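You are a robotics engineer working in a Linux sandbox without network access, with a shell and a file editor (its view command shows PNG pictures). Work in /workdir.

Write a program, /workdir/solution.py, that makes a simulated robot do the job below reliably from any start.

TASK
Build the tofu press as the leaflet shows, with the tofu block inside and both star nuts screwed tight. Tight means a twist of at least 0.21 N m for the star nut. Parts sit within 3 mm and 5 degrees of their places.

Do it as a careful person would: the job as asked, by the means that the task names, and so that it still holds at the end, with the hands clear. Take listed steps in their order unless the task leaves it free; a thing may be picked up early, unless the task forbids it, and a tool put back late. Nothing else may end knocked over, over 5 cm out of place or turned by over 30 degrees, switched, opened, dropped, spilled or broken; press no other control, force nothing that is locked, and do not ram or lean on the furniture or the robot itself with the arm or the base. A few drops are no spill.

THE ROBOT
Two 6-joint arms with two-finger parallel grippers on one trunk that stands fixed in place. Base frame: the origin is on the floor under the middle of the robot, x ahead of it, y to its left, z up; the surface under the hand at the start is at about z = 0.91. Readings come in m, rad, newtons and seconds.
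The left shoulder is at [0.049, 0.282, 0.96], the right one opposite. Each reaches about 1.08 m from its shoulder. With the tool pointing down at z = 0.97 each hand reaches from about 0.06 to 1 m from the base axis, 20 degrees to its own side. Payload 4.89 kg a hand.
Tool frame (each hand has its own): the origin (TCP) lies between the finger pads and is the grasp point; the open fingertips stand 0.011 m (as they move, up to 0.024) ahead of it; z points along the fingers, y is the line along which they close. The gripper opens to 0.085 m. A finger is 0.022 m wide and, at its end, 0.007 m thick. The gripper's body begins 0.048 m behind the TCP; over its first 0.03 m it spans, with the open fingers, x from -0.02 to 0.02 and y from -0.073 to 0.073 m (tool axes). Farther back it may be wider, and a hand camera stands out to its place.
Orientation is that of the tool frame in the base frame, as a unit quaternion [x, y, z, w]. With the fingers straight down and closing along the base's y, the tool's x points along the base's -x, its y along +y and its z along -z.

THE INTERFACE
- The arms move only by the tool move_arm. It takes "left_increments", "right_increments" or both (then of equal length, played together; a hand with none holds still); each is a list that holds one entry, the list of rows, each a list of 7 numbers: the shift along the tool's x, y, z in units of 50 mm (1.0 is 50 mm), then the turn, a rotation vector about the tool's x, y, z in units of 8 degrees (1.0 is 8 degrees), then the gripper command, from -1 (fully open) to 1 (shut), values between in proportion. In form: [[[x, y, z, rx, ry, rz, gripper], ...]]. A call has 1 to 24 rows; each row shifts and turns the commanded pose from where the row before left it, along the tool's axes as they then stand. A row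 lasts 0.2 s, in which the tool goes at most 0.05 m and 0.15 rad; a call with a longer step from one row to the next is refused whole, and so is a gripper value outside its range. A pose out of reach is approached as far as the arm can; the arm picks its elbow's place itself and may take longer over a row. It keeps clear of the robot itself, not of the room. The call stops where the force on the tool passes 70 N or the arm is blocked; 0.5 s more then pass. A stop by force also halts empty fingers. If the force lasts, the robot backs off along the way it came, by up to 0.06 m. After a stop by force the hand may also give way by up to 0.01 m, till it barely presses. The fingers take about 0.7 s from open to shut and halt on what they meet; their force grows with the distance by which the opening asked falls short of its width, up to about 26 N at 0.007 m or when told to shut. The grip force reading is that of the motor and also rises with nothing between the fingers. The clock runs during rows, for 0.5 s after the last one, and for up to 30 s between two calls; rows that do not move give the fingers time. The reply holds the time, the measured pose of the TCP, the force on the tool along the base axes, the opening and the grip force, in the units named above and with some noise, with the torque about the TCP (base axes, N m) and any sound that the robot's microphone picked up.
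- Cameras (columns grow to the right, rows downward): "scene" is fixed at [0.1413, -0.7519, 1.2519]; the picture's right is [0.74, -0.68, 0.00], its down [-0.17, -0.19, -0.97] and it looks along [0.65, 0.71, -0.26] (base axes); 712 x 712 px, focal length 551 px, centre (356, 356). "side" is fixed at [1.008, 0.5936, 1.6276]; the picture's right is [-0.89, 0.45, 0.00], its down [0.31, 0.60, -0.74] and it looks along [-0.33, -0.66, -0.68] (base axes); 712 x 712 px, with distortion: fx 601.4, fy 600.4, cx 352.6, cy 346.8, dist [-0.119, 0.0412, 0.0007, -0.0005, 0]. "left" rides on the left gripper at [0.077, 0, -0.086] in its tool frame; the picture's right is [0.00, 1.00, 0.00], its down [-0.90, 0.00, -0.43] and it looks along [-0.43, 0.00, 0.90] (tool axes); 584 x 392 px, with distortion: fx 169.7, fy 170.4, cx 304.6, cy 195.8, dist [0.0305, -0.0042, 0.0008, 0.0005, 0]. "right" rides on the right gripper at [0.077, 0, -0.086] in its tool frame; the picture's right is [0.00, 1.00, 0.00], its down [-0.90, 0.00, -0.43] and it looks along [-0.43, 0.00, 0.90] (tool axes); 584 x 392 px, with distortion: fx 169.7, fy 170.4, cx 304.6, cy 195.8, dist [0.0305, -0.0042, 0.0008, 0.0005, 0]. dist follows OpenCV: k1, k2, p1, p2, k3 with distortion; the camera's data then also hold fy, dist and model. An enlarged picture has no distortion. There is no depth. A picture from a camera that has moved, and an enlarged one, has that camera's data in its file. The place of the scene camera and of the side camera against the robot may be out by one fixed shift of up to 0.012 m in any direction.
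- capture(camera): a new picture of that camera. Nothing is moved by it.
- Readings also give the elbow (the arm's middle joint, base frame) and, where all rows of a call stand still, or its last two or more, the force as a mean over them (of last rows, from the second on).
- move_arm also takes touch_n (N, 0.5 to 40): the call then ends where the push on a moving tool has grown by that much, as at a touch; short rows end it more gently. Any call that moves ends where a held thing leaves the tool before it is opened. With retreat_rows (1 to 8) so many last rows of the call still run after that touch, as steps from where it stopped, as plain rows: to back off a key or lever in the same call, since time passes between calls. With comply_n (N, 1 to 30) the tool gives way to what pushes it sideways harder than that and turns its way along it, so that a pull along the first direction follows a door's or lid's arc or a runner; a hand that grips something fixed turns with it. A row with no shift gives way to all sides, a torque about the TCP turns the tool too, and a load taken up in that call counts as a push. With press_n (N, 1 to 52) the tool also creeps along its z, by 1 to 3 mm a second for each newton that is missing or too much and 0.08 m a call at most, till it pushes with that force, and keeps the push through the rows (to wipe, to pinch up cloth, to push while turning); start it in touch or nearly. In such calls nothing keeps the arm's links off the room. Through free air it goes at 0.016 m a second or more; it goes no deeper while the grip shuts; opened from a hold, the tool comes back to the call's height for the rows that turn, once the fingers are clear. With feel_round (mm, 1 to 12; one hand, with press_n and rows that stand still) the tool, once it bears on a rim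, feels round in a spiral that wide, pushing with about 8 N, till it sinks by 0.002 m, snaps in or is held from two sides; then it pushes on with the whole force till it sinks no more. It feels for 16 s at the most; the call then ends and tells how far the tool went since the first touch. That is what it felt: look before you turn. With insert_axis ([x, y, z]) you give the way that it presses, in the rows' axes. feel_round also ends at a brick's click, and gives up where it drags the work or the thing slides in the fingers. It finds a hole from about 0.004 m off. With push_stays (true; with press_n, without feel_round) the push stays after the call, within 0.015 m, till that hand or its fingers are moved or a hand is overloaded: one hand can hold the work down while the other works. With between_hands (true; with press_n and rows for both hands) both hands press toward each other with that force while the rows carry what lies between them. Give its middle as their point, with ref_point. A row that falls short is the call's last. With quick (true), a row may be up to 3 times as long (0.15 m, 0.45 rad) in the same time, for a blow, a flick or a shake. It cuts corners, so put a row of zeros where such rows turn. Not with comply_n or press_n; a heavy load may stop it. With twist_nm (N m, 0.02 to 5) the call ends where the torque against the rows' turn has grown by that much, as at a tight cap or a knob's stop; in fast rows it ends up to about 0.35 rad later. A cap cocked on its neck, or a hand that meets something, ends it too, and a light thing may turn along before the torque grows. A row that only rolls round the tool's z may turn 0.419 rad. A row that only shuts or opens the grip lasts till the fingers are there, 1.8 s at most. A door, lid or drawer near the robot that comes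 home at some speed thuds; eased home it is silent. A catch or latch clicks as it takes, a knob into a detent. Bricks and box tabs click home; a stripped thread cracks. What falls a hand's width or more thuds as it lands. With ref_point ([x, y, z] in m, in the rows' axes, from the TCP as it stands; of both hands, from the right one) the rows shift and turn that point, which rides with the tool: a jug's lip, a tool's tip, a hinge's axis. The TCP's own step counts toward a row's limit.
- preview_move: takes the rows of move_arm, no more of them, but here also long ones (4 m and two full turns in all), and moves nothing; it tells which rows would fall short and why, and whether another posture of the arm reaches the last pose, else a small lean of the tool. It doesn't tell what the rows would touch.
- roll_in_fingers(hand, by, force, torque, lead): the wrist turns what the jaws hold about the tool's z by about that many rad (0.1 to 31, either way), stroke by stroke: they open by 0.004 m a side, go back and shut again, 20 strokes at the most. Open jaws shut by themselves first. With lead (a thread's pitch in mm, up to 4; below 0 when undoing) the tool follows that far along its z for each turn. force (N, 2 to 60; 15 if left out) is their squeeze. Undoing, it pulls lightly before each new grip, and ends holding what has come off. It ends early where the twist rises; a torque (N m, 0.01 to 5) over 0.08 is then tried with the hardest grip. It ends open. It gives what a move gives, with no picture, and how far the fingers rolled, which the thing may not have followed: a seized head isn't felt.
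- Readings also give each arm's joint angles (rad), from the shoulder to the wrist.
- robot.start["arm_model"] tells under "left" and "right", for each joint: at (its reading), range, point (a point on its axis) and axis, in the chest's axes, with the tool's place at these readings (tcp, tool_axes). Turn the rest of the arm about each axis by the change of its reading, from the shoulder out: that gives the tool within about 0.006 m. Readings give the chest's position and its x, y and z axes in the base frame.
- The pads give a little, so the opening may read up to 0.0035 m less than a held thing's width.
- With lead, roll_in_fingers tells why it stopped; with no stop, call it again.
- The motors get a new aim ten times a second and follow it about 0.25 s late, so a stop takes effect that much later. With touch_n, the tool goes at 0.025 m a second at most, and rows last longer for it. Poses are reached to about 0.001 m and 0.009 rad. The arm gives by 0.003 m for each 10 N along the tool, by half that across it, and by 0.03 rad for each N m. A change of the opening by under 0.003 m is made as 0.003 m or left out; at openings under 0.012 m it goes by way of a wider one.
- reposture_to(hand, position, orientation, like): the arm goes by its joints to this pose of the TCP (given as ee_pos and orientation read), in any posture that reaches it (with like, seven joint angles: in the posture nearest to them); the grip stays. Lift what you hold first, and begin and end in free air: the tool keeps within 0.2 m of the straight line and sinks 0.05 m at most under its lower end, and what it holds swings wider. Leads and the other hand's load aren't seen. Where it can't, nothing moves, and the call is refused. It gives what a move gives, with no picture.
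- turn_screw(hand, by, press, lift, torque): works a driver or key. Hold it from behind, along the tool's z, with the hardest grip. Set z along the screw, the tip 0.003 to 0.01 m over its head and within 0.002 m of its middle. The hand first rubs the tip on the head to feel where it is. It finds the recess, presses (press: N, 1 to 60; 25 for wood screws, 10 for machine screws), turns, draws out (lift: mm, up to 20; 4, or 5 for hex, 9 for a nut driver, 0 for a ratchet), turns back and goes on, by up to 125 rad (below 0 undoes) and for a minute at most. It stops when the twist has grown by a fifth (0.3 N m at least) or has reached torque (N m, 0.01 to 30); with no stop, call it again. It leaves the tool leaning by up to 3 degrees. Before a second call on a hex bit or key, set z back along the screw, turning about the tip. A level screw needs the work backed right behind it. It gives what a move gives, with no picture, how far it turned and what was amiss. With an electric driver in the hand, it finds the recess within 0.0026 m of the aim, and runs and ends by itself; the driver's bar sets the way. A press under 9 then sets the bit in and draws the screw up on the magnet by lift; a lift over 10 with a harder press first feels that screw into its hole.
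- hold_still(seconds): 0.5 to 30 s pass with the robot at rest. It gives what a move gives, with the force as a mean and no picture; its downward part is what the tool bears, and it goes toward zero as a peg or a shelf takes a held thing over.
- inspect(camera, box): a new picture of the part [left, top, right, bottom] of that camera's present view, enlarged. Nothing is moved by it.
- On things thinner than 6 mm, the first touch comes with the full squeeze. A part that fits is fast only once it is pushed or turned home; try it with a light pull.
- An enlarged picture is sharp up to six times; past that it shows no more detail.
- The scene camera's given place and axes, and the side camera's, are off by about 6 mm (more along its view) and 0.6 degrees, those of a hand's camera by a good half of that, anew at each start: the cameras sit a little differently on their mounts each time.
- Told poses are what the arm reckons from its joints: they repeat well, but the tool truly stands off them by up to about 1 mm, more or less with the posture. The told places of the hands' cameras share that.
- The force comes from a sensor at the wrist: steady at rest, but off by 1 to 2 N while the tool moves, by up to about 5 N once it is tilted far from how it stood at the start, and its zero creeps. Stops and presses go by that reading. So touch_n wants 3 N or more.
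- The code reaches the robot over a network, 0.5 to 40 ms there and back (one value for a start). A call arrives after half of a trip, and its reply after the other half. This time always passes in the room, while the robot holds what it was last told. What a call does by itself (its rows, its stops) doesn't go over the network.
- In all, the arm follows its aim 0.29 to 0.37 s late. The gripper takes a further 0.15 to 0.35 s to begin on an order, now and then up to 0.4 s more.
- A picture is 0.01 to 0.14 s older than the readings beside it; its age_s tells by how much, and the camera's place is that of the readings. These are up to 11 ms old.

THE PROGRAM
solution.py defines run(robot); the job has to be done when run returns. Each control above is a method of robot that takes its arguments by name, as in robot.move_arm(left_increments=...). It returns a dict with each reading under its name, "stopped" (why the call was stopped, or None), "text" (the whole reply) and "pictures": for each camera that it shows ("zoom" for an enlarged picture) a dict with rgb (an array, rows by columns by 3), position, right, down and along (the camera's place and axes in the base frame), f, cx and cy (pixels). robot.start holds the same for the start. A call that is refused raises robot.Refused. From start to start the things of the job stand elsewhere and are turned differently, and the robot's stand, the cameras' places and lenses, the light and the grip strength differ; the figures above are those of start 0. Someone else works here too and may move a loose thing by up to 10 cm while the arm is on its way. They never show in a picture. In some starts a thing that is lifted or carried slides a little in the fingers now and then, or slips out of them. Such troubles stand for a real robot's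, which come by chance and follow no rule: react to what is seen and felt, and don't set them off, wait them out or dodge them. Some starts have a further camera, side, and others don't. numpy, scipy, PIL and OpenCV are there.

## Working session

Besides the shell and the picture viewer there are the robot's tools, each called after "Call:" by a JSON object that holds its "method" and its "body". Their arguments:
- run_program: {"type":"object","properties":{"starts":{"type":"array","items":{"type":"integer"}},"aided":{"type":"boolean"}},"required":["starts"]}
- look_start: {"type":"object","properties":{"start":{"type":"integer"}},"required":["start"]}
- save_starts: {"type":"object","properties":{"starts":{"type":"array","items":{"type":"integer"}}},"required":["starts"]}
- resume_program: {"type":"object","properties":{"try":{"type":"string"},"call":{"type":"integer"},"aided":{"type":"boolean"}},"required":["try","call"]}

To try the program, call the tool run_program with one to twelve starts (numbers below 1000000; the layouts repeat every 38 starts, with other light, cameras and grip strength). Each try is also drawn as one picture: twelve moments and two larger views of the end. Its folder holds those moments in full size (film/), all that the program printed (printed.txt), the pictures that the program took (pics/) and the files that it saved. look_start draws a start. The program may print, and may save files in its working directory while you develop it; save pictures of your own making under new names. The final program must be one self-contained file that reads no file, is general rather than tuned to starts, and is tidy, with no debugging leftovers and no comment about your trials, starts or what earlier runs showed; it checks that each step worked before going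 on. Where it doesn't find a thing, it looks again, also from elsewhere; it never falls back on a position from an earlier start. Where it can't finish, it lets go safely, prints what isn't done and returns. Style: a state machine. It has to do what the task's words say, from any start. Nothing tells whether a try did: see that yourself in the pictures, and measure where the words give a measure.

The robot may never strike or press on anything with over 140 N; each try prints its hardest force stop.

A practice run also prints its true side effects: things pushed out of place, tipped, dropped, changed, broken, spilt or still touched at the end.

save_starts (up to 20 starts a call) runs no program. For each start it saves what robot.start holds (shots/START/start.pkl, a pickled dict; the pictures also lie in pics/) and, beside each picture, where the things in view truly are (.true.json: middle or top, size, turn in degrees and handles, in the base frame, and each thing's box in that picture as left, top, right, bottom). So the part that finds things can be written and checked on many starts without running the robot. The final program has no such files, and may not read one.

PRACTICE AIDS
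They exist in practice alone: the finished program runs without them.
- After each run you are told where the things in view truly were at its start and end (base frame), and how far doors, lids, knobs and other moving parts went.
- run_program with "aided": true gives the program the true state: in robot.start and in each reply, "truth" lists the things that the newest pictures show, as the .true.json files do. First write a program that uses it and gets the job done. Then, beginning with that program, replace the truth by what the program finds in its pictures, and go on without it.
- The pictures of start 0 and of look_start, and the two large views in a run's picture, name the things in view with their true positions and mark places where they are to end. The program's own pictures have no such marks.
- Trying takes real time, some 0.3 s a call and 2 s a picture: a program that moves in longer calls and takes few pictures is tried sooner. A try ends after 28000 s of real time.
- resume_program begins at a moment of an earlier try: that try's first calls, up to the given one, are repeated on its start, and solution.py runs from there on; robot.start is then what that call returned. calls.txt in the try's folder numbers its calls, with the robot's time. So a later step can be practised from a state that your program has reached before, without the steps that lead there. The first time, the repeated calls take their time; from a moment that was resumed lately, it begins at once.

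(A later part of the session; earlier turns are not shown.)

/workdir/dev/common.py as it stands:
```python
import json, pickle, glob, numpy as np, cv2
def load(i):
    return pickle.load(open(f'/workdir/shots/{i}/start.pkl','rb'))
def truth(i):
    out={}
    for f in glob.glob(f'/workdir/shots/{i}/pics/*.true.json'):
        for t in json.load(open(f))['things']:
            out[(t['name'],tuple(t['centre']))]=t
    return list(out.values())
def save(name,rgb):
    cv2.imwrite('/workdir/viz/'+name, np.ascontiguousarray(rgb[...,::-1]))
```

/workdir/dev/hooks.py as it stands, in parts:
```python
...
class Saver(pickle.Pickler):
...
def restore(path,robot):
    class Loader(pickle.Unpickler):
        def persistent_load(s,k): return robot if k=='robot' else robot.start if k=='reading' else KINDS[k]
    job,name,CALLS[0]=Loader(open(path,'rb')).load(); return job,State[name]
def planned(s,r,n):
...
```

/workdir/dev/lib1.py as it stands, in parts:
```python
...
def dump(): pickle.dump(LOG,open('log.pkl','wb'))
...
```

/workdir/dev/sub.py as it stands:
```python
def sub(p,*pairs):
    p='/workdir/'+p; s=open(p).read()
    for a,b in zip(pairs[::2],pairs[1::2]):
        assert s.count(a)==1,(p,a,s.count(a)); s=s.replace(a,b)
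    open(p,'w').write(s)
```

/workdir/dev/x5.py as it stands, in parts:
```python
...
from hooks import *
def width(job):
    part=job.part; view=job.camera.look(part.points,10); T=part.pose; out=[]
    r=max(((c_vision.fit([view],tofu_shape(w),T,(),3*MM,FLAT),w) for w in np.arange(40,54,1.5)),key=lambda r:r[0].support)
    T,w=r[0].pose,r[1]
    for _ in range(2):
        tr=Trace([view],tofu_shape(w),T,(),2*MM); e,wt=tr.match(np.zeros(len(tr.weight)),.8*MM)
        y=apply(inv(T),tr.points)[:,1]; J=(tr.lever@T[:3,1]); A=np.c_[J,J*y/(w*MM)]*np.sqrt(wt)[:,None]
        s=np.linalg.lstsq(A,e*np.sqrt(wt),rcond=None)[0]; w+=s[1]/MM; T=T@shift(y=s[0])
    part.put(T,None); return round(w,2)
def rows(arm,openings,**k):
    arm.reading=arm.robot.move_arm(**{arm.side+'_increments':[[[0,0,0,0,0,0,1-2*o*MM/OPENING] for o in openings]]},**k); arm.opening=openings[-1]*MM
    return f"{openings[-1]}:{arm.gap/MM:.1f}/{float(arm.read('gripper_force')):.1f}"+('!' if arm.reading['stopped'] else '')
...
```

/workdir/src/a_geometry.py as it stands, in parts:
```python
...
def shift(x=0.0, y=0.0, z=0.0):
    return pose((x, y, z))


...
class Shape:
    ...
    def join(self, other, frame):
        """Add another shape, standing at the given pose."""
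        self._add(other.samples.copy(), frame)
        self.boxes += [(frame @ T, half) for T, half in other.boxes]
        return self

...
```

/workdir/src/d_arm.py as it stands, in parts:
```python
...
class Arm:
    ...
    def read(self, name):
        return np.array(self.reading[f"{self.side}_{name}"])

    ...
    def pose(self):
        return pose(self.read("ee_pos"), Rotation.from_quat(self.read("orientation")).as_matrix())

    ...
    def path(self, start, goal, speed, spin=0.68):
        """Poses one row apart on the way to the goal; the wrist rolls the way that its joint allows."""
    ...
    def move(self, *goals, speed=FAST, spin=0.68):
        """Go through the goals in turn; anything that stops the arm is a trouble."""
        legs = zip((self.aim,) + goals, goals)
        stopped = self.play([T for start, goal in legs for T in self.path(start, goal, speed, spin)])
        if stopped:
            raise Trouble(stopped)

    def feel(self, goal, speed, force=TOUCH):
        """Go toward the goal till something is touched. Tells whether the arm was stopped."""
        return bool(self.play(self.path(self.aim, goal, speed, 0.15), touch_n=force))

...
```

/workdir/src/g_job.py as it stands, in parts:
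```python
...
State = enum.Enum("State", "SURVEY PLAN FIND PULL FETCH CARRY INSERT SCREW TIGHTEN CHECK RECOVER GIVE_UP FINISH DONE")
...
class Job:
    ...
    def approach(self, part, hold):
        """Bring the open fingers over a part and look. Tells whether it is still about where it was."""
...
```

Call:
{"method": "resume_program", "body": {"try": "031_start34", "call": 167, "aided": true}}

```text
start 34: the program ran to its end; ended at 775 s after 233 calls; force stops 0; side effects: tp tofu broken; picture: runs/035_start34/film.png
truly, at the start (base frame, m): press base middle [0.701, -0.093, 0.967], turned -133.0 degrees; long mould board middle [0.883, 0.076, 0.943], turned -138.0 degrees; short mould board middle [0.825, 0.142, 0.94], turned -138.0 degrees; long mould board middle [0.912, 0.043, 0.943], turned -138.0 degrees; short mould board middle [0.854, 0.109, 0.94], turned -138.0 degrees; drain grid middle [0.506, -0.368, 0.914], turned -124.0 degrees; tofu block middle [0.521, -0.179, 0.931], turned -152.0 degrees; pressing lid middle [0.607, -0.245, 0.926], turned -147.0 degrees; press bar middle [0.637, 0.009, 0.917], turned -126.0 degrees; star nut middle [0.376, -0.271, 0.921], turned 8.0 degrees; star nut middle [0.427, -0.306, 0.921], turned -121.0 degrees; tofu dish middle [0.521, -0.179, 0.915], turned -152.0 degrees; trivet middle [0.672, -0.431, 0.919], turned -135.0 degrees; measuring jug middle [0.834, -0.269, 0.982], turned -105.0 degrees
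truly, at the end (base frame, m): press base middle [0.701, -0.093, 0.967], turned -133.0 degrees; long mould board middle [0.726, -0.116, 0.952], turned -133.0 degrees; short mould board middle [0.666, -0.13, 0.955], turned 137.0 degrees; long mould board middle [0.676, -0.07, 0.952], turned -133.0 degrees; short mould board middle [0.735, -0.056, 0.955], turned 137.0 degrees; drain grid middle [0.701, -0.094, 0.934], turned -133.0 degrees; tofu block middle [0.524, -0.179, 0.924], turned -152.0 degrees; pressing lid middle [0.607, -0.245, 0.926], turned -147.0 degrees; press bar middle [0.637, 0.009, 0.917], turned -126.0 degrees; star nut middle [0.376, -0.271, 0.921], turned 8.0 degrees; star nut middle [0.427, -0.306, 0.921], turned -121.0 degrees; tofu dish middle [0.522, -0.178, 0.915], turned -152.0 degrees; trivet middle [0.672, -0.431, 0.919], turned -135.0 degrees; measuring jug middle [0.834, -0.269, 0.982], turned -105.0 degrees; kitchen scale tare button middle [0.883, -0.098, 0.929], slid to -0.0 (shut 0.0, open 0.002); board rack middle [0.869, 0.092, 0.917], turned -138.0 degrees
truly, parts that move: kitchen scale tare button slides from 0 (shut) to 2 (open) mm: -0 at the start, -0 to -0 on the way, -0 at the end
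d 1.5 got 0.8 0.7N weight -1.5 slid 11.5 (0.64) slid 12.0 (0.61) -0.2 0.2 0.1 
d 2 got 3.3 0.9N weight -1.3 slid 8.9 (0.76) slid 44.5 (0.42) 1.8 1.4 1.6 
d 2.5 got 2.3 0.7N weight 0.4 slid 8.8 (0.58) slid 7.5 (0.53) 16.6 18.8 20.6  DENT 7.2
d 3 got 1.3 5.0N weight -1.3 slid 6.1 (0.61) slid 5.7 (0.62) -0.5 -0.9 -1.0 
d 3 got 4.6 0.7N weight 0.5 slid 6.1 (0.36) slid 4.9 (0.37) 3.5 8.3 15.5  DENT 0.5
d 3.5 got 3.0 0.9N weight -4.0 slid 1.2 (0.34) slid -4.7 (0.34) 1.7 5.8 11.9 
d 3.5 got 2.4 2.3N weight -5.4 slid 0.6 (0.33) slid 3.5 (0.36) -0.6 4.7 12.7 
d 4 got 5.1 3.5N weight -6.5 slid -3.9 (0.39) slid -2.3 (0.39) -3.4 -5.7 -6.7  DENT 4.3
d 4 got 4.0 0.1N weight 0.3 slid 3.6 (0.31) slid 3.2 (0.30) 4.7 8.3 14.1  DENT 0.3
d 4.5 got 3.2 1.0!N weight -1.1 slid 12.1 (0.36) slid 12.9 (0.34) 2.7 5.7 11.7  DENT 6.4
d 5 got 4.3 2.1!N weight -2.2 slid 5.6 (0.53) slid 5.6 (0.53) -1.6 -1.9 -1.6 
d 6.5 got 6.0 0.6!N weight 0.0 slid -4.5 (0.29) slid -5.9 (0.33) 5.3 10.0 17.8
```

```bash
cd /workdir; cat >> dev/x5.py <<'E'
def tofu(job): return [t for t in job.arm.robot.last.get('truth') or [] if t['name']=='tofu block']
E
cat > solution.py <<'E'
import sys; sys.path[:0]=['/workdir/dev']
from x5 import *
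class X(Job):
    def on_fetch(s):
        arm=s.arm; arm.reading=arm.robot.start; arm.aim=arm.pose; arm.opening=arm.gap
        print(arm.robot.start['text'][:900]); print(tofu(s))
        print(rows(arm,[44.8]*3),tofu(s)); print(width(s),tofu(s))
        print(rows(arm,[58]),tofu(s)); print(width(s),tofu(s))
        print(rows(arm,[58]*10)); print(width(s),tofu(s))
        return State.DONE
def run(robot): hooks.run(robot,X,'/workdir/runs/031_start34/states/167.pkl')
E
```

```text
(no output)
```

Call:
{"method": "resume_program", "body": {"try": "031_start34", "call": 176, "aided": true}}

```text
start 34: the program ran to its end; ended at 334 s after 6 calls; force stops 0; side effects: tp tofu broken; picture: runs/036_start34/film.png
truly, at the start (base frame, m): press base middle [0.701, -0.093, 0.967], turned -133.0 degrees; long mould board middle [0.883, 0.076, 0.943], turned -138.0 degrees; short mould board middle [0.825, 0.142, 0.94], turned -138.0 degrees; long mould board middle [0.912, 0.043, 0.943], turned -138.0 degrees; short mould board middle [0.854, 0.109, 0.94], turned -138.0 degrees; drain grid middle [0.506, -0.368, 0.914], turned -124.0 degrees; tofu block middle [0.521, -0.179, 0.931], turned -152.0 degrees; pressing lid middle [0.607, -0.245, 0.926], turned -147.0 degrees; press bar middle [0.637, 0.009, 0.917], turned -126.0 degrees; star nut middle [0.376, -0.271, 0.921], turned 8.0 degrees; star nut middle [0.427, -0.306, 0.921], turned -121.0 degrees; tofu dish middle [0.521, -0.179, 0.915], turned -152.0 degrees; trivet middle [0.672, -0.431, 0.919], turned -135.0 degrees; measuring jug middle [0.834, -0.269, 0.982], turned -105.0 degrees
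truly, at the end (base frame, m): press base middle [0.701, -0.093, 0.967], turned -133.0 degrees; long mould board middle [0.726, -0.116, 0.952], turned -133.0 degrees; short mould board middle [0.666, -0.13, 0.955], turned 137.0 degrees; long mould board middle [0.676, -0.07, 0.952], turned -133.0 degrees; short mould board middle [0.735, -0.056, 0.955], turned 137.0 degrees; drain grid middle [0.701, -0.094, 0.934], turned -133.0 degrees; tofu block middle [0.521, -0.18, 0.931], turned -152.0 degrees; pressing lid middle [0.607, -0.245, 0.926], turned -147.0 degrees; press bar middle [0.637, 0.009, 0.917], turned -126.0 degrees; star nut middle [0.376, -0.271, 0.921], turned 8.0 degrees; star nut middle [0.427, -0.306, 0.921], turned -121.0 degrees; tofu dish middle [0.521, -0.179, 0.915], turned -152.0 degrees; trivet middle [0.672, -0.431, 0.919], turned -135.0 degrees; measuring jug middle [0.834, -0.269, 0.982], turned -105.0 degrees; kitchen scale tare button middle [0.883, -0.098, 0.929], slid to -0.0 (shut 0.0, open 0.002); board rack middle [0.869, 0.092, 0.917], turned -138.0 degrees
truly, parts that move: kitchen scale tare button slides from 0 (shut) to 2 (open) mm: -0 at the start, -0 to -0 on the way, -0 at the end
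time_s: 327.1
left_ee_pos: [0.4807, 0.68, 1.2795]
left_orientation: [0.003, 1.0, -0.001, 0.001]
left_contact_force: [0.0, 0.9, 0.5]
left_mean force: [0.14, 0.9, 0.3]
left_wrist_torque: [-0.11, -0.01, 0.0]
left_finger_gap: 0.085
left_gripper_force: 0.1
left_joint angles: [-0.829, 0.019, 0.0, 1.196, 1.215, 1.567, -0.834]
left_elbow: [0.0709, 0.421, 1.385]
right_ee_pos: [0.5205, -0.1796, 0.9565]
right_orientation: [0.971, 0.239, 0.0, 0.003]
right_contact_force: [-0.6, 0.0, -0.2]
right_mean force: [-0.63, -0.44, 2.0]
right_wrist_torque: [0.02, -0.07, 0.01]
right_finger_gap: 0.0456
right_gripper_force: 1.2
right_joint angles: [0.222, 0.131, 0.0, 1.927, 2.056, 1.576, 2.882]
right_elbow: [0.1119, -0.401, 1.3811]
right joints allow a turn about the tool's z of: [0.175, -5.934]
chest position: [-0.0002, -0.0002, 0.96]
chest axes: [[1.0, 0.0, 0.0], [0.0, 1.0, 0.0], [0.0, 0.0, 1.0]]
stopped in row 
[{'name': 'tofu block', 'centre': [0.521, -0.18, 0.931], 'size': [0.084, 0.052, 0.033], 'yaw': -152.0, 'tilt': 0, 'foot_top_z': [0.915, 0.948]}]
44.8:45.2/0.5 [{'name': 'tofu block', 'centre': [0.521, -0.18, 0.931], 'size': [0.084, 0.052, 0.033], 'yaw': -152.0, 'tilt': 0, 'foot_top_z': [0.915, 0.948]}]
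45.98 [{'name': 'tofu block', 'centre': [0.521, -0.18, 0.931], 'size': [0.084, 0.052, 0.033], 'yaw': -152.0, 'tilt': 0, 'foot_top_z': [0.915, 0.948]}]
58:58.5/0.0 [{'name': 'tofu block', 'centre': [0.521, -0.18, 0.931], 'size': [0.084, 0.052, 0.033], 'yaw': -152.0, 'tilt': 0, 'foot_top_z': [0.915, 0.948]}]
47.78 [{'name': 'tofu block', 'centre': [0.521, -0.18, 0.931], 'size': [0.084, 0.052, 0.033], 'yaw': -152.0, 'tilt': 0, 'foot_top_z': [0.915, 0.948]}]
58:58.5/0.1
47.91 [{'name': 'tofu block', 'centre': [0.521, -0.18, 0.931], 'size': [0.084, 0.052, 0.033], 'yaw': -152.0, 'tilt': 0, 'foot_top_z': [0.915, 0.948]}]
```

```bash
cd /workdir; python3 - <<'E'
import sys; sys.path[:0]=['dev']
from sub import sub
sub('dev/x5.py','def width(job):','def width(job,guess=47):','np.arange(40,54,1.5)','guess+np.arange(-7,7,1.5)')
E
cat >> dev/x5.py <<'E'
def stats3(families,reps):
    class X(Job):
        def on_fetch(s):
            if s.step!=5: s.step=5; return State.PLAN
            part,plan=s.part,s.plan; s.use(plan.arm); arm=s.arm
            s.approach(part,plan); goal=part.pose@plan.tool
            arm.move(shift(z=20*MM)@goal,speed=CARRY); arm.feel(goal,SLOW); w=width(s); rows(arm,[58]); log=[]; names=list(families)
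            for rep in range(reps):
              for name in np.random.permutation(names):
                if w<28: break
                out=[]
                for o in families[name]:
                    r=rows(arm,[w-d for d in (o if isinstance(o,(list,tuple)) else [o])]); out.append((w-arm.gap/MM,'!' in r,float(arm.read('gripper_force'))))
                rows(arm,[w+6]); v=width(s,w-3); log.append((str(name),w,out,w-v)); w=v
                pickle.dump(log,open('data.pkl','wb'))
            return State.DONE
        def on_pull(s): s.step=5; return State.PLAN
    return X
E
cat > solution.py <<'E'
import sys; sys.path[:0]=['/workdir/dev']
from x5 import *
F={'A':[5.8],'B':[2.8,5.85],'C':[2,5.1],'D':[-.8,5.5],'E':[4.8]}
def run(robot): hooks.run(robot,stats3(F,9))
E
cat > dev/x5a.py <<'E'
import sys,glob,pickle,collections,numpy as np
R=collections.defaultdict(list)
for f in sorted(glob.glob(f'/workdir/runs/{sys.argv[1]}*/data.pkl')):
    L=pickle.load(open(f,'rb')); print(f.split('/')[-2],len(L),' '.join(f"{n}{d:.1f}" for n,w,o,d in L if d>.3))
    for n,w,o,d in L: R[n].append((d,o[-1][0],o[-1][2],any(x[1] for x in o)))
for n in sorted(R):
    a=np.array(R[n],float); ok=a[:,0]<.3
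    print(n,len(a),'dents',np.sort(a[~ok,0]).round(1),'squash',np.percentile(a[ok,1],[5,50,95]).round(1),'force',np.percentile(a[ok,2],[5,50,95]).round(1),'stops',int(a[:,3].sum()))
E
```

```text
(no output)
```

Call:
{"method": "run_program", "body": {"starts": [34,32,13,7,5,28], "aided": true}}

```text
start 34: the program ran to its end; ended at 0 s after 0 calls; force stops 0; side effects: none; picture: runs/037_start34/film.png
truly, at the start (base frame, m): press base middle [0.701, -0.093, 0.967], turned -133.0 degrees; long mould board middle [0.883, 0.076, 0.943], turned -138.0 degrees; short mould board middle [0.825, 0.142, 0.94], turned -138.0 degrees; long mould board middle [0.912, 0.043, 0.943], turned -138.0 degrees; short mould board middle [0.854, 0.109, 0.94], turned -138.0 degrees; drain grid middle [0.506, -0.368, 0.914], turned -124.0 degrees; tofu block middle [0.521, -0.179, 0.931], turned -152.0 degrees; pressing lid middle [0.607, -0.245, 0.926], turned -147.0 degrees; press bar middle [0.637, 0.009, 0.917], turned -126.0 degrees; star nut middle [0.376, -0.271, 0.921], turned 8.0 degrees; star nut middle [0.427, -0.306, 0.921], turned -121.0 degrees; tofu dish middle [0.521, -0.179, 0.915], turned -152.0 degrees; trivet middle [0.672, -0.431, 0.919], turned -135.0 degrees; measuring jug middle [0.834, -0.269, 0.982], turned -105.0 degrees
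truly, at the end (base frame, m): press base middle [0.701, -0.093, 0.967], turned -133.0 degrees; long mould board middle [0.883, 0.076, 0.943], turned -138.0 degrees; short mould board middle [0.825, 0.142, 0.94], turned -138.0 degrees; long mould board middle [0.912, 0.043, 0.943], turned -138.0 degrees; short mould board middle [0.854, 0.109, 0.94], turned -138.0 degrees; drain grid middle [0.506, -0.368, 0.914], turned -124.0 degrees; tofu block middle [0.521, -0.179, 0.931], turned -152.0 degrees; pressing lid middle [0.607, -0.245, 0.926], turned -147.0 degrees; press bar middle [0.637, 0.009, 0.917], turned -126.0 degrees; star nut middle [0.376, -0.271, 0.921], turned 8.0 degrees; star nut middle [0.427, -0.306, 0.921], turned -121.0 degrees; tofu dish middle [0.521, -0.179, 0.915], turned -152.0 degrees; trivet middle [0.672, -0.431, 0.919], turned -135.0 degrees; measuring jug middle [0.834, -0.269, 0.982], turned -105.0 degrees
Traceback (most recent call last):
  File "/workdir/dev/hooks.py", line 95, in run
    JOB[0].run(state)
    ~~~~~~~~~~^^^^^^^
  File "/workdir/src/g_job.py", line 57, in run
    state = getattr(self, "on_" + state.name.lower())()
  File "/workdir/dev/hooks.py", line 52, in g
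    if before: before(s,*a,**k)
               ~~~~~~^^^^^^^^^^
  File "/workdir/dev/hooks.py", line 70, in <lambda>
    if st is not State.DONE: wrap_(Job,'on_'+st.name.lower(),lambda s,st=st:entering(s,st))
                                                                            ~~~~~~~~^^^^^^
  File "/workdir/dev/hooks.py", line 68, in entering
    os.makedirs('states',exist_ok=True); Saver(open(f'states/{CALLS[0]}.pkl','wb')).dump((s,st.name,CALLS[0]))
                                         ~~~~~~~~~~~~~~~~~~~~~~~~~~~~~~~~~~~~~~~~~~~~~~~^^^^^^^^^^^^^^^^^^^^^^
AttributeError: Can't get local object 'stats3.<locals>.X'

start 32: the program ran to its end; ended at 0 s after 0 calls; force stops 0; side effects: none; picture: runs/037_start32/film.png
truly, at the start (base frame, m): press base middle [0.713, 0.048, 0.967], turned -135.0 degrees; long mould board middle [0.86, 0.222, 0.943], turned -138.0 degrees; short mould board middle [0.801, 0.288, 0.94], turned -138.0 degrees; long mould board middle [0.889, 0.189, 0.943], turned -138.0 degrees; short mould board middle [0.831, 0.255, 0.94], turned -138.0 degrees; drain grid middle [0.522, -0.219, 0.914], turned 61.0 degrees; tofu block middle [0.49, -0.03, 0.931], turned -134.0 degrees; pressing lid middle [0.577, -0.081, 0.926], turned -124.0 degrees; press bar middle [0.624, 0.107, 0.917], turned -139.0 degrees; star nut middle [0.476, -0.157, 0.921], turned 54.0 degrees; star nut middle [0.384, -0.134, 0.921], turned -104.0 degrees; tofu dish middle [0.49, -0.03, 0.915], turned -134.0 degrees
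truly, at the end (base frame, m): press base middle [0.713, 0.048, 0.967], turned -135.0 degrees; long mould board middle [0.86, 0.222, 0.943], turned -138.0 degrees; short mould board middle [0.801, 0.288, 0.94], turned -138.0 degrees; long mould board middle [0.889, 0.189, 0.943], turned -138.0 degrees; short mould board middle [0.831, 0.255, 0.94], turned -138.0 degrees; drain grid middle [0.522, -0.219, 0.914], turned 61.0 degrees; tofu block middle [0.49, -0.03, 0.931], turned -134.0 degrees; pressing lid middle [0.577, -0.081, 0.926], turned -124.0 degrees; press bar middle [0.624, 0.107, 0.917], turned -139.0 degrees; star nut middle [0.476, -0.157, 0.921], turned 54.0 degrees; star nut middle [0.384, -0.134, 0.921], turned -104.0 degrees; tofu dish middle [0.49, -0.03, 0.915], turned -134.0 degrees
Traceback (most recent call last):
  File "/workdir/dev/hooks.py", line 95, in run
    JOB[0].run(state)
    ~~~~~~~~~~^^^^^^^
  File "/workdir/src/g_job.py", line 57, in run
    state = getattr(self, "on_" + state.name.lower())()
  File "/workdir/dev/hooks.py", line 52, in g
    if before: before(s,*a,**k)
               ~~~~~~^^^^^^^^^^
  File "/workdir/dev/hooks.py", line 70, in <lambda>
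    if st is not State.DONE: wrap_(Job,'on_'+st.name.lower(),lambda s,st=st:entering(s,st))
                                                                            ~~~~~~~~^^^^^^
  File "/workdir/dev/hooks.py", line 68, in entering
    os.makedirs('states',exist_ok=True); Saver(open(f'states/{CALLS[0]}.pkl','wb')).dump((s,st.name,CALLS[0]))
                                         ~~~~~~~~~~~~~~~~~~~~~~~~~~~~~~~~~~~~~~~~~~~~~~~^^^^^^^^^^^^^^^^^^^^^^
AttributeError: Can't get local object 'stats3.<locals>.X'

start 13: the program ran to its end; ended at 0 s after 0 calls; force stops 0; side effects: none; picture: runs/037_start13/film.png
truly, at the start (base frame, m): press base middle [0.713, 0.085, 0.967], turned -136.0 degrees; long mould board middle [0.913, 0.264, 0.943], turned -148.0 degrees; short mould board middle [0.867, 0.339, 0.94], turned -148.0 degrees; long mould board middle [0.936, 0.227, 0.943], turned -148.0 degrees; short mould board middle [0.89, 0.302, 0.94], turned -148.0 degrees; drain grid middle [0.549, -0.112, 0.914], turned -43.0 degrees; tofu block middle [0.534, 0.011, 0.931], turned -135.0 degrees; pressing lid middle [0.629, -0.071, 0.926], turned -135.0 degrees; press bar middle [0.664, 0.19, 0.917], turned -136.0 degrees; star nut middle [0.508, -0.177, 0.921], turned -87.0 degrees; star nut middle [0.428, -0.116, 0.921], turned 131.0 degrees; tofu dish middle [0.534, 0.011, 0.915], turned -135.0 degrees
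truly, at the end (base frame, m): press base middle [0.713, 0.085, 0.967], turned -136.0 degrees; long mould board middle [0.913, 0.264, 0.943], turned -148.0 degrees; short mould board middle [0.867, 0.339, 0.94], turned -148.0 degrees; long mould board middle [0.936, 0.227, 0.943], turned -148.0 degrees; short mould board middle [0.89, 0.302, 0.94], turned -148.0 degrees; drain grid middle [0.549, -0.112, 0.914], turned -43.0 degrees; tofu block middle [0.534, 0.011, 0.931], turned -135.0 degrees; pressing lid middle [0.629, -0.071, 0.926], turned -135.0 degrees; press bar middle [0.664, 0.19, 0.917], turned -136.0 degrees; star nut middle [0.508, -0.177, 0.921], turned -87.0 degrees; star nut middle [0.428, -0.116, 0.921], turned 131.0 degrees; tofu dish middle [0.534, 0.011, 0.915], turned -135.0 degrees
Traceback (most recent call last):
  File "/workdir/dev/hooks.py", line 95, in run
    JOB[0].run(state)
    ~~~~~~~~~~^^^^^^^
  File "/workdir/src/g_job.py", line 57, in run
    state = getattr(self, "on_" + state.name.lower())()
  File "/workdir/dev/hooks.py", line 52, in g
    if before: before(s,*a,**k)
               ~~~~~~^^^^^^^^^^
  File "/workdir/dev/hooks.py", line 70, in <lambda>
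    if st is not State.DONE: wrap_(Job,'on_'+st.name.lower(),lambda s,st=st:entering(s,st))
                                                                            ~~~~~~~~^^^^^^
  File "/workdir/dev/hooks.py", line 68, in entering
    os.makedirs('states',exist_ok=True); Saver(open(f'states/{CALLS[0]}.pkl','wb')).dump((s,st.name,CALLS[0]))
                                         ~~~~~~~~~~~~~~~~~~~~~~~~~~~~~~~~~~~~~~~~~~~~~~~^^^^^^^^^^^^^^^^^^^^^^
AttributeError: Can't get local object 'stats3.<locals>.X'

start 7: the program ran to its end; ended at 0 s after 0 calls; force stops 0; side effects: none; picture: runs/037_start7/film.png
truly, at the start (base frame, m): press base middle [0.707, 0.06, 0.967], turned -136.0 degrees; long mould board middle [0.894, 0.249, 0.943], turned -118.0 degrees; short mould board middle [0.817, 0.29, 0.94], turned -118.0 degrees; long mould board middle [0.933, 0.229, 0.943], turned -118.0 degrees; short mould board middle [0.856, 0.27, 0.94], turned -118.0 degrees; drain grid middle [0.48, -0.19, 0.914], turned -116.0 degrees; tofu block middle [0.52, -0.028, 0.931], turned -130.0 degrees; pressing lid middle [0.593, -0.108, 0.926], turned -48.0 degrees; press bar middle [0.657, 0.16, 0.917], turned -140.0 degrees; star nut middle [0.346, -0.134, 0.921], turned 74.0 degrees; star nut middle [0.43, -0.091, 0.921], turned -12.0 degrees; tofu dish middle [0.52, -0.028, 0.915], turned -130.0 degrees; trivet middle [0.672, -0.29, 0.919], turned -135.0 degrees; measuring jug middle [0.834, -0.127, 0.982], turned -105.0 degrees
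truly, at the end (base frame, m): press base middle [0.707, 0.06, 0.967], turned -136.0 degrees; long mould board middle [0.894, 0.249, 0.943], turned -118.0 degrees; short mould board middle [0.817, 0.29, 0.94], turned -118.0 degrees; long mould board middle [0.933, 0.229, 0.943], turned -118.0 degrees; short mould board middle [0.856, 0.27, 0.94], turned -118.0 degrees; drain grid middle [0.48, -0.19, 0.914], turned -116.0 degrees; tofu block middle [0.52, -0.028, 0.931], turned -130.0 degrees; pressing lid middle [0.593, -0.108, 0.926], turned -48.0 degrees; press bar middle [0.657, 0.16, 0.917], turned -140.0 degrees; star nut middle [0.346, -0.134, 0.921], turned 74.0 degrees; star nut middle [0.43, -0.091, 0.921], turned -12.0 degrees; tofu dish middle [0.52, -0.028, 0.915], turned -130.0 degrees; trivet middle [0.672, -0.29, 0.919], turned -135.0 degrees; measuring jug middle [0.834, -0.127, 0.982], turned -105.0 degrees
Traceback (most recent call last):
  File "/workdir/dev/hooks.py", line 95, in run
    JOB[0].run(state)
    ~~~~~~~~~~^^^^^^^
  File "/workdir/src/g_job.py", line 57, in run
    state = getattr(self, "on_" + state.name.lower())()
  File "/workdir/dev/hooks.py", line 52, in g
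    if before: before(s,*a,**k)
               ~~~~~~^^^^^^^^^^
  File "/workdir/dev/hooks.py", line 70, in <lambda>
    if st is not State.DONE: wrap_(Job,'on_'+st.name.lower(),lambda s,st=st:entering(s,st))
                                                                            ~~~~~~~~^^^^^^
  File "/workdir/dev/hooks.py", line 68, in entering
    os.makedirs('states',exist_ok=True); Saver(open(f'states/{CALLS[0]}.pkl','wb')).dump((s,st.name,CALLS[0]))
                                         ~~~~~~~~~~~~~~~~~~~~~~~~~~~~~~~~~~~~~~~~~~~~~~~^^^^^^^^^^^^^^^^^^^^^^
AttributeError: Can't get local object 'stats3.<locals>.X'

start 5: the program ran to its end; ended at 0 s after 0 calls; force stops 0; side effects: none; picture: runs/037_start5/film.png
truly, at the start (base frame, m): press base middle [0.746, 0.095, 0.967], turned -147.0 degrees; long mould board middle [0.926, 0.257, 0.943], turned -145.0 degrees; short mould board middle [0.876, 0.329, 0.94], turned -145.0 degrees; long mould board middle [0.951, 0.221, 0.943], turned -145.0 degrees; short mould board middle [0.901, 0.293, 0.94], turned -145.0 degrees; drain grid middle [0.558, -0.187, 0.914], turned -142.0 degrees; tofu block middle [0.525, 0.011, 0.931], turned -129.0 degrees; pressing lid middle [0.628, -0.097, 0.926], turned -53.0 degrees; press bar middle [0.676, 0.177, 0.917], turned -135.0 degrees; star nut middle [0.463, -0.062, 0.921], turned -151.0 degrees; star nut middle [0.431, -0.127, 0.921], turned -173.0 degrees; tofu dish middle [0.525, 0.011, 0.915], turned -129.0 degrees
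truly, at the end (base frame, m): press base middle [0.746, 0.095, 0.967], turned -147.0 degrees; long mould board middle [0.926, 0.257, 0.943], turned -145.0 degrees; short mould board middle [0.876, 0.329, 0.94], turned -145.0 degrees; long mould board middle [0.951, 0.221, 0.943], turned -145.0 degrees; short mould board middle [0.901, 0.293, 0.94], turned -145.0 degrees; drain grid middle [0.558, -0.187, 0.914], turned -142.0 degrees; tofu block middle [0.525, 0.011, 0.931], turned -129.0 degrees; pressing lid middle [0.628, -0.097, 0.926], turned -53.0 degrees; press bar middle [0.676, 0.177, 0.917], turned -135.0 degrees; star nut middle [0.463, -0.062, 0.921], turned -151.0 degrees; star nut middle [0.431, -0.127, 0.921], turned -173.0 degrees; tofu dish middle [0.525, 0.011, 0.915], turned -129.0 degrees
Traceback (most recent call last):
  File "/workdir/dev/hooks.py", line 95, in run
    JOB[0].run(state)
    ~~~~~~~~~~^^^^^^^
  File "/workdir/src/g_job.py", line 57, in run
    state = getattr(self, "on_" + state.name.lower())()
  File "/workdir/dev/hooks.py", line 52, in g
    if before: before(s,*a,**k)
               ~~~~~~^^^^^^^^^^
  File "/workdir/dev/hooks.py", line 70, in <lambda>
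    if st is not State.DONE: wrap_(Job,'on_'+st.name.lower(),lambda s,st=st:entering(s,st))
                                                                            ~~~~~~~~^^^^^^
  File "/workdir/dev/hooks.py", line 68, in entering
    os.makedirs('states',exist_ok=True); Saver(open(f'states/{CALLS[0]}.pkl','wb')).dump((s,st.name,CALLS[0]))
                                         ~~~~~~~~~~~~~~~~~~~~~~~~~~~~~~~~~~~~~~~~~~~~~~~^^^^^^^^^^^^^^^^^^^^^^
AttributeError: Can't get local object 'stats3.<locals>.X'

start 28: the program ran to its end; ended at 0 s after 0 calls; force stops 0; side effects: none; picture: runs/037_start28/film.png
truly, at the start (base frame, m): press base middle [0.752, 0.156, 0.967], turned -141.0 degrees; long mould board middle [0.918, 0.348, 0.943], turned -137.0 degrees; short mould board middle [0.859, 0.413, 0.94], turned -137.0 degrees; long mould board middle [0.948, 0.316, 0.943], turned -137.0 degrees; short mould board middle [0.888, 0.381, 0.94], turned -137.0 degrees; drain grid middle [0.571, -0.117, 0.914], turned 58.0 degrees; tofu block middle [0.547, 0.081, 0.931], turned -148.0 degrees; pressing lid middle [0.639, 0.014, 0.926], turned -148.0 degrees; press bar middle [0.654, 0.233, 0.917], turned 59.0 degrees; star nut middle [0.418, -0.036, 0.921], turned -93.0 degrees; star nut middle [0.515, -0.046, 0.921], turned 108.0 degrees; tofu dish middle [0.547, 0.081, 0.915], turned -148.0 degrees; trivet middle [0.707, -0.184, 0.919], turned -135.0 degrees; board rack middle [0.903, 0.364, 0.916], turned -137.0 degrees; measuring jug middle [0.87, -0.021, 0.982], turned -105.0 degrees
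truly, at the end (base frame, m): press base middle [0.752, 0.156, 0.967], turned -141.0 degrees; long mould board middle [0.918, 0.348, 0.943], turned -137.0 degrees; short mould board middle [0.859, 0.413, 0.94], turned -137.0 degrees; long mould board middle [0.948, 0.316, 0.943], turned -137.0 degrees; short mould board middle [0.888, 0.381, 0.94], turned -137.0 degrees; drain grid middle [0.571, -0.117, 0.914], turned 58.0 degrees; tofu block middle [0.547, 0.081, 0.931], turned -148.0 degrees; pressing lid middle [0.639, 0.014, 0.926], turned -148.0 degrees; press bar middle [0.654, 0.233, 0.917], turned 59.0 degrees; star nut middle [0.418, -0.036, 0.921], turned -93.0 degrees; star nut middle [0.515, -0.046, 0.921], turned 108.0 degrees; tofu dish middle [0.547, 0.081, 0.915], turned -148.0 degrees; trivet middle [0.707, -0.184, 0.919], turned -135.0 degrees; board rack middle [0.903, 0.364, 0.916], turned -137.0 degrees; measuring jug middle [0.87, -0.021, 0.982], turned -105.0 degrees
Traceback (most recent call last):
  File "/workdir/dev/hooks.py", line 95, in run
    JOB[0].run(state)
    ~~~~~~~~~~^^^^^^^
  File "/workdir/src/g_job.py", line 57, in run
    state = getattr(self, "on_" + state.name.lower())()
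  File "/workdir/dev/hooks.py", line 52, in g
    if before: before(s,*a,**k)
               ~~~~~~^^^^^^^^^^
  File "/workdir/dev/hooks.py", line 70, in <lambda>
    if st is not State.DONE: wrap_(Job,'on_'+st.name.lower(),lambda s,st=st:entering(s,st))
                                                                            ~~~~~~~~^^^^^^
  File "/workdir/dev/hooks.py", line 68, in entering
    os.makedirs('states',exist_ok=True); Saver(open(f'states/{CALLS[0]}.pkl','wb')).dump((s,st.name,CALLS[0]))
                                         ~~~~~~~~~~~~~~~~~~~~~~~~~~~~~~~~~~~~~~~~~~~~~~~^^^^^^^^^^^^^^^^^^^^^^
AttributeError: Can't get local object 'stats3.<locals>.X'
```

```bash
cd /workdir; python3 dev/x5a.py 037
```

```text
(no output)
```

```bash
cd /workdir; python3 - <<'E'
import sys; sys.path[:0]=['dev']
from sub import sub
sub('dev/hooks.py',".dump((s,st.name,CALLS[0]))",".dump((s.__dict__,st.name,CALLS[0]))",
"job,name,CALLS[0]=Loader(open(path,'rb')).load(); return job,State[name]","d,name,CALLS[0]=Loader(open(path,'rb')).load(); job=Job.__new__(Job); job.__dict__.update(d if isinstance(d,dict) else d.__dict__); return job,State[name]")
E
python3 - <<'E'
import sys,os; sys.path[:0]=['/workdir/dev']; os.makedirs('/tmp/t',exist_ok=True); os.chdir('/tmp/t')
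from x5 import *
from common import load
class R:
    start=load(0); Refused=KeyError
    def move_arm(s,**k): raise SystemExit('reached the first move')
hooks.run(R(),stats3({},1))
E
```

```text
reached the first move
```

Call:
{"method": "run_program", "body": {"starts": [34,32,13,7,5], "aided": true}}

```text
start 34: the program ran to its end; ended at 227 s after 141 calls; force stops 0; side effects: tp tofu broken; picture: runs/038_start34/film.png
truly, at the start (base frame, m): press base middle [0.701, -0.093, 0.967], turned -133.0 degrees; long mould board middle [0.883, 0.076, 0.943], turned -138.0 degrees; short mould board middle [0.825, 0.142, 0.94], turned -138.0 degrees; long mould board middle [0.912, 0.043, 0.943], turned -138.0 degrees; short mould board middle [0.854, 0.109, 0.94], turned -138.0 degrees; drain grid middle [0.506, -0.368, 0.914], turned -124.0 degrees; tofu block middle [0.521, -0.179, 0.931], turned -152.0 degrees; pressing lid middle [0.607, -0.245, 0.926], turned -147.0 degrees; press bar middle [0.637, 0.009, 0.917], turned -126.0 degrees; star nut middle [0.376, -0.271, 0.921], turned 8.0 degrees; star nut middle [0.427, -0.306, 0.921], turned -121.0 degrees; tofu dish middle [0.521, -0.179, 0.915], turned -152.0 degrees; trivet middle [0.672, -0.431, 0.919], turned -135.0 degrees; measuring jug middle [0.834, -0.269, 0.982], turned -105.0 degrees
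truly, at the end (base frame, m): press base middle [0.701, -0.093, 0.967], turned -133.0 degrees; long mould board middle [0.883, 0.076, 0.943], turned -138.0 degrees; short mould board middle [0.825, 0.142, 0.94], turned -138.0 degrees; long mould board middle [0.912, 0.043, 0.943], turned -138.0 degrees; short mould board middle [0.854, 0.109, 0.94], turned -138.0 degrees; drain grid middle [0.506, -0.368, 0.914], turned -124.0 degrees; tofu block middle [0.521, -0.179, 0.931], turned -153.0 degrees; pressing lid middle [0.607, -0.245, 0.926], turned -147.0 degrees; press bar middle [0.637, 0.009, 0.917], turned -126.0 degrees; star nut middle [0.376, -0.271, 0.921], turned 8.0 degrees; star nut middle [0.427, -0.306, 0.921], turned -121.0 degrees; tofu dish middle [0.521, -0.179, 0.915], turned -152.0 degrees; trivet middle [0.672, -0.431, 0.919], turned -135.0 degrees; measuring jug middle [0.834, -0.269, 0.982], turned -105.0 degrees; kitchen scale tare button middle [0.883, -0.098, 0.929], slid to -0.0 (shut 0.0, open 0.002); board rack middle [0.868, 0.093, 0.916], turned -138.0 degrees
truly, parts that move: kitchen scale tare button slides from 0 (shut) to 2 (open) mm: -0 at the start, -0 to -0 on the way, -0 at the end

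start 32: the program ran to its end; ended at 228 s after 183 calls; force stops 0; side effects: tp tofu broken; picture: runs/038_start32/film.png
truly, at the start (base frame, m): press base middle [0.713, 0.048, 0.967], turned -135.0 degrees; long mould board middle [0.86, 0.222, 0.943], turned -138.0 degrees; short mould board middle [0.801, 0.288, 0.94], turned -138.0 degrees; long mould board middle [0.889, 0.189, 0.943], turned -138.0 degrees; short mould board middle [0.831, 0.255, 0.94], turned -138.0 degrees; drain grid middle [0.522, -0.219, 0.914], turned 61.0 degrees; tofu block middle [0.49, -0.03, 0.931], turned -134.0 degrees; pressing lid middle [0.577, -0.081, 0.926], turned -124.0 degrees; press bar middle [0.624, 0.107, 0.917], turned -139.0 degrees; star nut middle [0.476, -0.157, 0.921], turned 54.0 degrees; star nut middle [0.384, -0.134, 0.921], turned -104.0 degrees; tofu dish middle [0.49, -0.03, 0.915], turned -134.0 degrees
truly, at the end (base frame, m): press base middle [0.713, 0.048, 0.967], turned -135.0 degrees; long mould board middle [0.86, 0.222, 0.943], turned -138.0 degrees; short mould board middle [0.801, 0.288, 0.94], turned -138.0 degrees; long mould board middle [0.889, 0.189, 0.943], turned -138.0 degrees; short mould board middle [0.831, 0.255, 0.94], turned -138.0 degrees; drain grid middle [0.522, -0.219, 0.914], turned 61.0 degrees; tofu block middle [0.488, -0.029, 0.931], turned -134.0 degrees; pressing lid middle [0.577, -0.081, 0.926], turned -124.0 degrees; press bar middle [0.624, 0.107, 0.917], turned -139.0 degrees; star nut middle [0.476, -0.157, 0.921], turned 54.0 degrees; star nut middle [0.384, -0.134, 0.921], turned -104.0 degrees; tofu dish middle [0.49, -0.03, 0.915], turned -134.0 degrees; trivet middle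 [0.672, -0.29, 0.919], turned -135.0 degrees; measuring jug middle [0.834, -0.127, 0.982], turned -105.0 degrees; kitchen scale tare button middle [0.883, 0.043, 0.929], slid to -0.0 (shut 0.0, open 0.002); board rack middle [0.845, 0.239, 0.916], turned -138.0 degrees
truly, parts that move: kitchen scale tare button slides from 0 (shut) to 2 (open) mm: -0 at the start, -0 to -0 on the way, -0 at the end

start 13: the program ran to its end; ended at 235 s after 183 calls; force stops 0; side effects: tp tofu broken; picture: runs/038_start13/film.png
truly, at the start (base frame, m): press base middle [0.713, 0.085, 0.967], turned -136.0 degrees; long mould board middle [0.913, 0.264, 0.943], turned -148.0 degrees; short mould board middle [0.867, 0.339, 0.94], turned -148.0 degrees; long mould board middle [0.936, 0.227, 0.943], turned -148.0 degrees; short mould board middle [0.89, 0.302, 0.94], turned -148.0 degrees; drain grid middle [0.549, -0.112, 0.914], turned -43.0 degrees; tofu block middle [0.534, 0.011, 0.931], turned -135.0 degrees; pressing lid middle [0.629, -0.071, 0.926], turned -135.0 degrees; press bar middle [0.664, 0.19, 0.917], turned -136.0 degrees; star nut middle [0.508, -0.177, 0.921], turned -87.0 degrees; star nut middle [0.428, -0.116, 0.921], turned 131.0 degrees; tofu dish middle [0.534, 0.011, 0.915], turned -135.0 degrees
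truly, at the end (base frame, m): press base middle [0.713, 0.085, 0.967], turned -136.0 degrees; long mould board middle [0.913, 0.264, 0.943], turned -148.0 degrees; short mould board middle [0.867, 0.339, 0.94], turned -148.0 degrees; long mould board middle [0.936, 0.227, 0.943], turned -148.0 degrees; short mould board middle [0.89, 0.302, 0.94], turned -148.0 degrees; drain grid middle [0.549, -0.112, 0.914], turned -43.0 degrees; tofu block middle [0.533, 0.011, 0.931], turned -135.0 degrees; pressing lid middle [0.629, -0.071, 0.926], turned -135.0 degrees; press bar middle [0.664, 0.19, 0.917], turned -136.0 degrees; star nut middle [0.508, -0.177, 0.921], turned -87.0 degrees; star nut middle [0.428, -0.116, 0.921], turned 131.0 degrees; tofu dish middle [0.534, 0.011, 0.915], turned -135.0 degrees; trivet middle [0.707, -0.254, 0.919], turned -135.0 degrees; measuring jug middle [0.87, -0.092, 0.982], turned -105.0 degrees; kitchen scale tare button middle [0.919, 0.079, 0.929], slid to -0.0 (shut 0.0, open 0.002)
truly, parts that move: kitchen scale tare button slides from 0 (shut) to 2 (open) mm: -0 at the start, -0 to -0 on the way, -0 at the end

start 7: the program ran to its end; ended at 232 s after 182 calls; force stops 0; side effects: tp tofu broken; picture: runs/038_start7/film.png
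truly, at the start (base frame, m): press base middle [0.707, 0.06, 0.967], turned -136.0 degrees; long mould board middle [0.894, 0.249, 0.943], turned -118.0 degrees; short mould board middle [0.817, 0.29, 0.94], turned -118.0 degrees; long mould board middle [0.933, 0.229, 0.943], turned -118.0 degrees; short mould board middle [0.856, 0.27, 0.94], turned -118.0 degrees; drain grid middle [0.48, -0.19, 0.914], turned -116.0 degrees; tofu block middle [0.52, -0.028, 0.931], turned -130.0 degrees; pressing lid middle [0.593, -0.108, 0.926], turned -48.0 degrees; press bar middle [0.657, 0.16, 0.917], turned -140.0 degrees; star nut middle [0.346, -0.134, 0.921], turned 74.0 degrees; star nut middle [0.43, -0.091, 0.921], turned -12.0 degrees; tofu dish middle [0.52, -0.028, 0.915], turned -130.0 degrees; trivet middle [0.672, -0.29, 0.919], turned -135.0 degrees; measuring jug middle [0.834, -0.127, 0.982], turned -105.0 degrees
truly, at the end (base frame, m): press base middle [0.707, 0.06, 0.967], turned -136.0 degrees; long mould board middle [0.894, 0.249, 0.943], turned -118.0 degrees; short mould board middle [0.817, 0.29, 0.94], turned -118.0 degrees; long mould board middle [0.933, 0.229, 0.943], turned -118.0 degrees; short mould board middle [0.856, 0.27, 0.94], turned -118.0 degrees; drain grid middle [0.48, -0.19, 0.914], turned -116.0 degrees; tofu block middle [0.519, -0.028, 0.931], turned -130.0 degrees; pressing lid middle [0.593, -0.108, 0.926], turned -48.0 degrees; press bar middle [0.657, 0.16, 0.917], turned -140.0 degrees; star nut middle [0.346, -0.134, 0.921], turned 74.0 degrees; star nut middle [0.43, -0.091, 0.921], turned -12.0 degrees; tofu dish middle [0.52, -0.028, 0.915], turned -130.0 degrees; trivet middle [0.672, -0.29, 0.919], turned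 -135.0 degrees; measuring jug middle [0.834, -0.127, 0.982], turned -105.0 degrees; kitchen scale tare button middle [0.883, 0.043, 0.929], slid to -0.0 (shut 0.0, open 0.002)
truly, parts that move: kitchen scale tare button slides from 0 (shut) to 2 (open) mm: -0 at the start, -0 to -0 on the way, -0 at the end

start 5: the program ran to its end; ended at 229 s after 186 calls; force stops 0; side effects: none; picture: runs/038_start5/film.png
truly, at the start (base frame, m): press base middle [0.746, 0.095, 0.967], turned -147.0 degrees; long mould board middle [0.926, 0.257, 0.943], turned -145.0 degrees; short mould board middle [0.876, 0.329, 0.94], turned -145.0 degrees; long mould board middle [0.951, 0.221, 0.943], turned -145.0 degrees; short mould board middle [0.901, 0.293, 0.94], turned -145.0 degrees; drain grid middle [0.558, -0.187, 0.914], turned -142.0 degrees; tofu block middle [0.525, 0.011, 0.931], turned -129.0 degrees; pressing lid middle [0.628, -0.097, 0.926], turned -53.0 degrees; press bar middle [0.676, 0.177, 0.917], turned -135.0 degrees; star nut middle [0.463, -0.062, 0.921], turned -151.0 degrees; star nut middle [0.431, -0.127, 0.921], turned -173.0 degrees; tofu dish middle [0.525, 0.011, 0.915], turned -129.0 degrees
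truly, at the end (base frame, m): press base middle [0.746, 0.095, 0.967], turned -147.0 degrees; long mould board middle [0.926, 0.257, 0.943], turned -145.0 degrees; short mould board middle [0.876, 0.329, 0.94], turned -145.0 degrees; long mould board middle [0.951, 0.221, 0.943], turned -145.0 degrees; short mould board middle [0.901, 0.293, 0.94], turned -145.0 degrees; drain grid middle [0.558, -0.187, 0.914], turned -142.0 degrees; tofu block middle [0.527, 0.013, 0.931], turned -129.0 degrees; pressing lid middle [0.628, -0.097, 0.926], turned -53.0 degrees; press bar middle [0.676, 0.177, 0.917], turned -135.0 degrees; star nut middle [0.463, -0.062, 0.921], turned -151.0 degrees; star nut middle [0.431, -0.127, 0.921], turned -173.0 degrees; tofu dish middle [0.525, 0.011, 0.915], turned -129.0 degrees; trivet middle [0.707, -0.254, 0.919], turned -135.0 degrees; measuring jug middle [0.87, -0.092, 0.982], turned -105.0 degrees; kitchen scale tare button middle [0.919, 0.079, 0.929], slid to -0.0 (shut 0.0, open 0.002)
truly, parts that move: kitchen scale tare button slides from 0 (shut) to 2 (open) mm: -0 at the start, -0 to -0 on the way, -0 at the end
```

```bash
cd /workdir; python3 dev/x5a.py 038
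```

```text
038_start13 45 B0.3 C3.7 D0.3 C0.4 E0.4 D0.3 B0.5 B2.5 C1.0 D0.5 D0.3 B2.0 A1.7 C1.0 B0.9 D1.0 A0.4 A0.5 C0.5 B0.9 C0.6
038_start32 45 A2.1 B0.4 D0.5 A1.9 D0.5 C0.6 C0.4 B0.6 E0.5 C0.8 B0.5 A0.6 B0.6 E0.5 C0.4 E0.6 D0.6 E0.5 B1.1 C0.9 D0.5 C0.8 E0.6 B0.5 D0.9 B0.5 C0.7
038_start34 27 D0.6 A0.8 C0.4 A2.6 D0.7 B2.5 C0.5 E0.9 E1.0 B2.3 A2.0 C1.3 D0.6 B2.2 D0.6 A0.5 C1.4 D0.6 B2.0 A2.0 B1.3
038_start5 45 E0.5 D0.4 A0.4 B0.6 C0.4 A0.3 E0.5 C0.4 B0.4 A0.6 A0.3 A0.5 B0.4
038_start7 45 B0.4 D1.9 D1.1 A1.7 B0.4 D0.9 E0.4 B0.4 E0.5 B0.4 C0.4 B0.4 C0.7 B1.1 A0.5 B0.4
A 41 dents [0.3 0.3 0.4 0.4 0.5 0.5 0.5 0.5 0.6 0.6 0.8 1.7 1.7 1.9 2.  2.  2.1 2.6] squash [4.8 5.  6.4] force [1.8 2.5 4.8] stops 8
B 42 dents [0.3 0.4 0.4 0.4 0.4 0.4 0.4 0.4 0.4 0.4 0.5 0.5 0.5 0.5 0.6 0.6 0.6 0.9
 0.9 1.1 1.1 1.3 2.  2.  2.2 2.3 2.5 2.5] squash [5.  5.7 6.2] force [2.1 2.7 3.4] stops 11
C 41 dents [0.4 0.4 0.4 0.4 0.4 0.4 0.4 0.5 0.5 0.6 0.6 0.7 0.7 0.8 0.8 0.9 1.  1.
 1.3 1.4 3.7] squash [-3.6  4.8  5.5] force [1.3 1.8 3.1] stops 17
D 42 dents [0.3 0.3 0.3 0.4 0.5 0.5 0.5 0.5 0.6 0.6 0.6 0.6 0.6 0.7 0.9 0.9 1.  1.1
 1.9] squash [4.5 5.  6.4] force [1.8 2.4 4.5] stops 5
E 41 dents [0.4 0.4 0.5 0.5 0.5 0.5 0.5 0.5 0.6 0.6 0.9 1. ] squash [3.9 4.2 5.6] force [1.3 1.8 3. ] stops 7
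```

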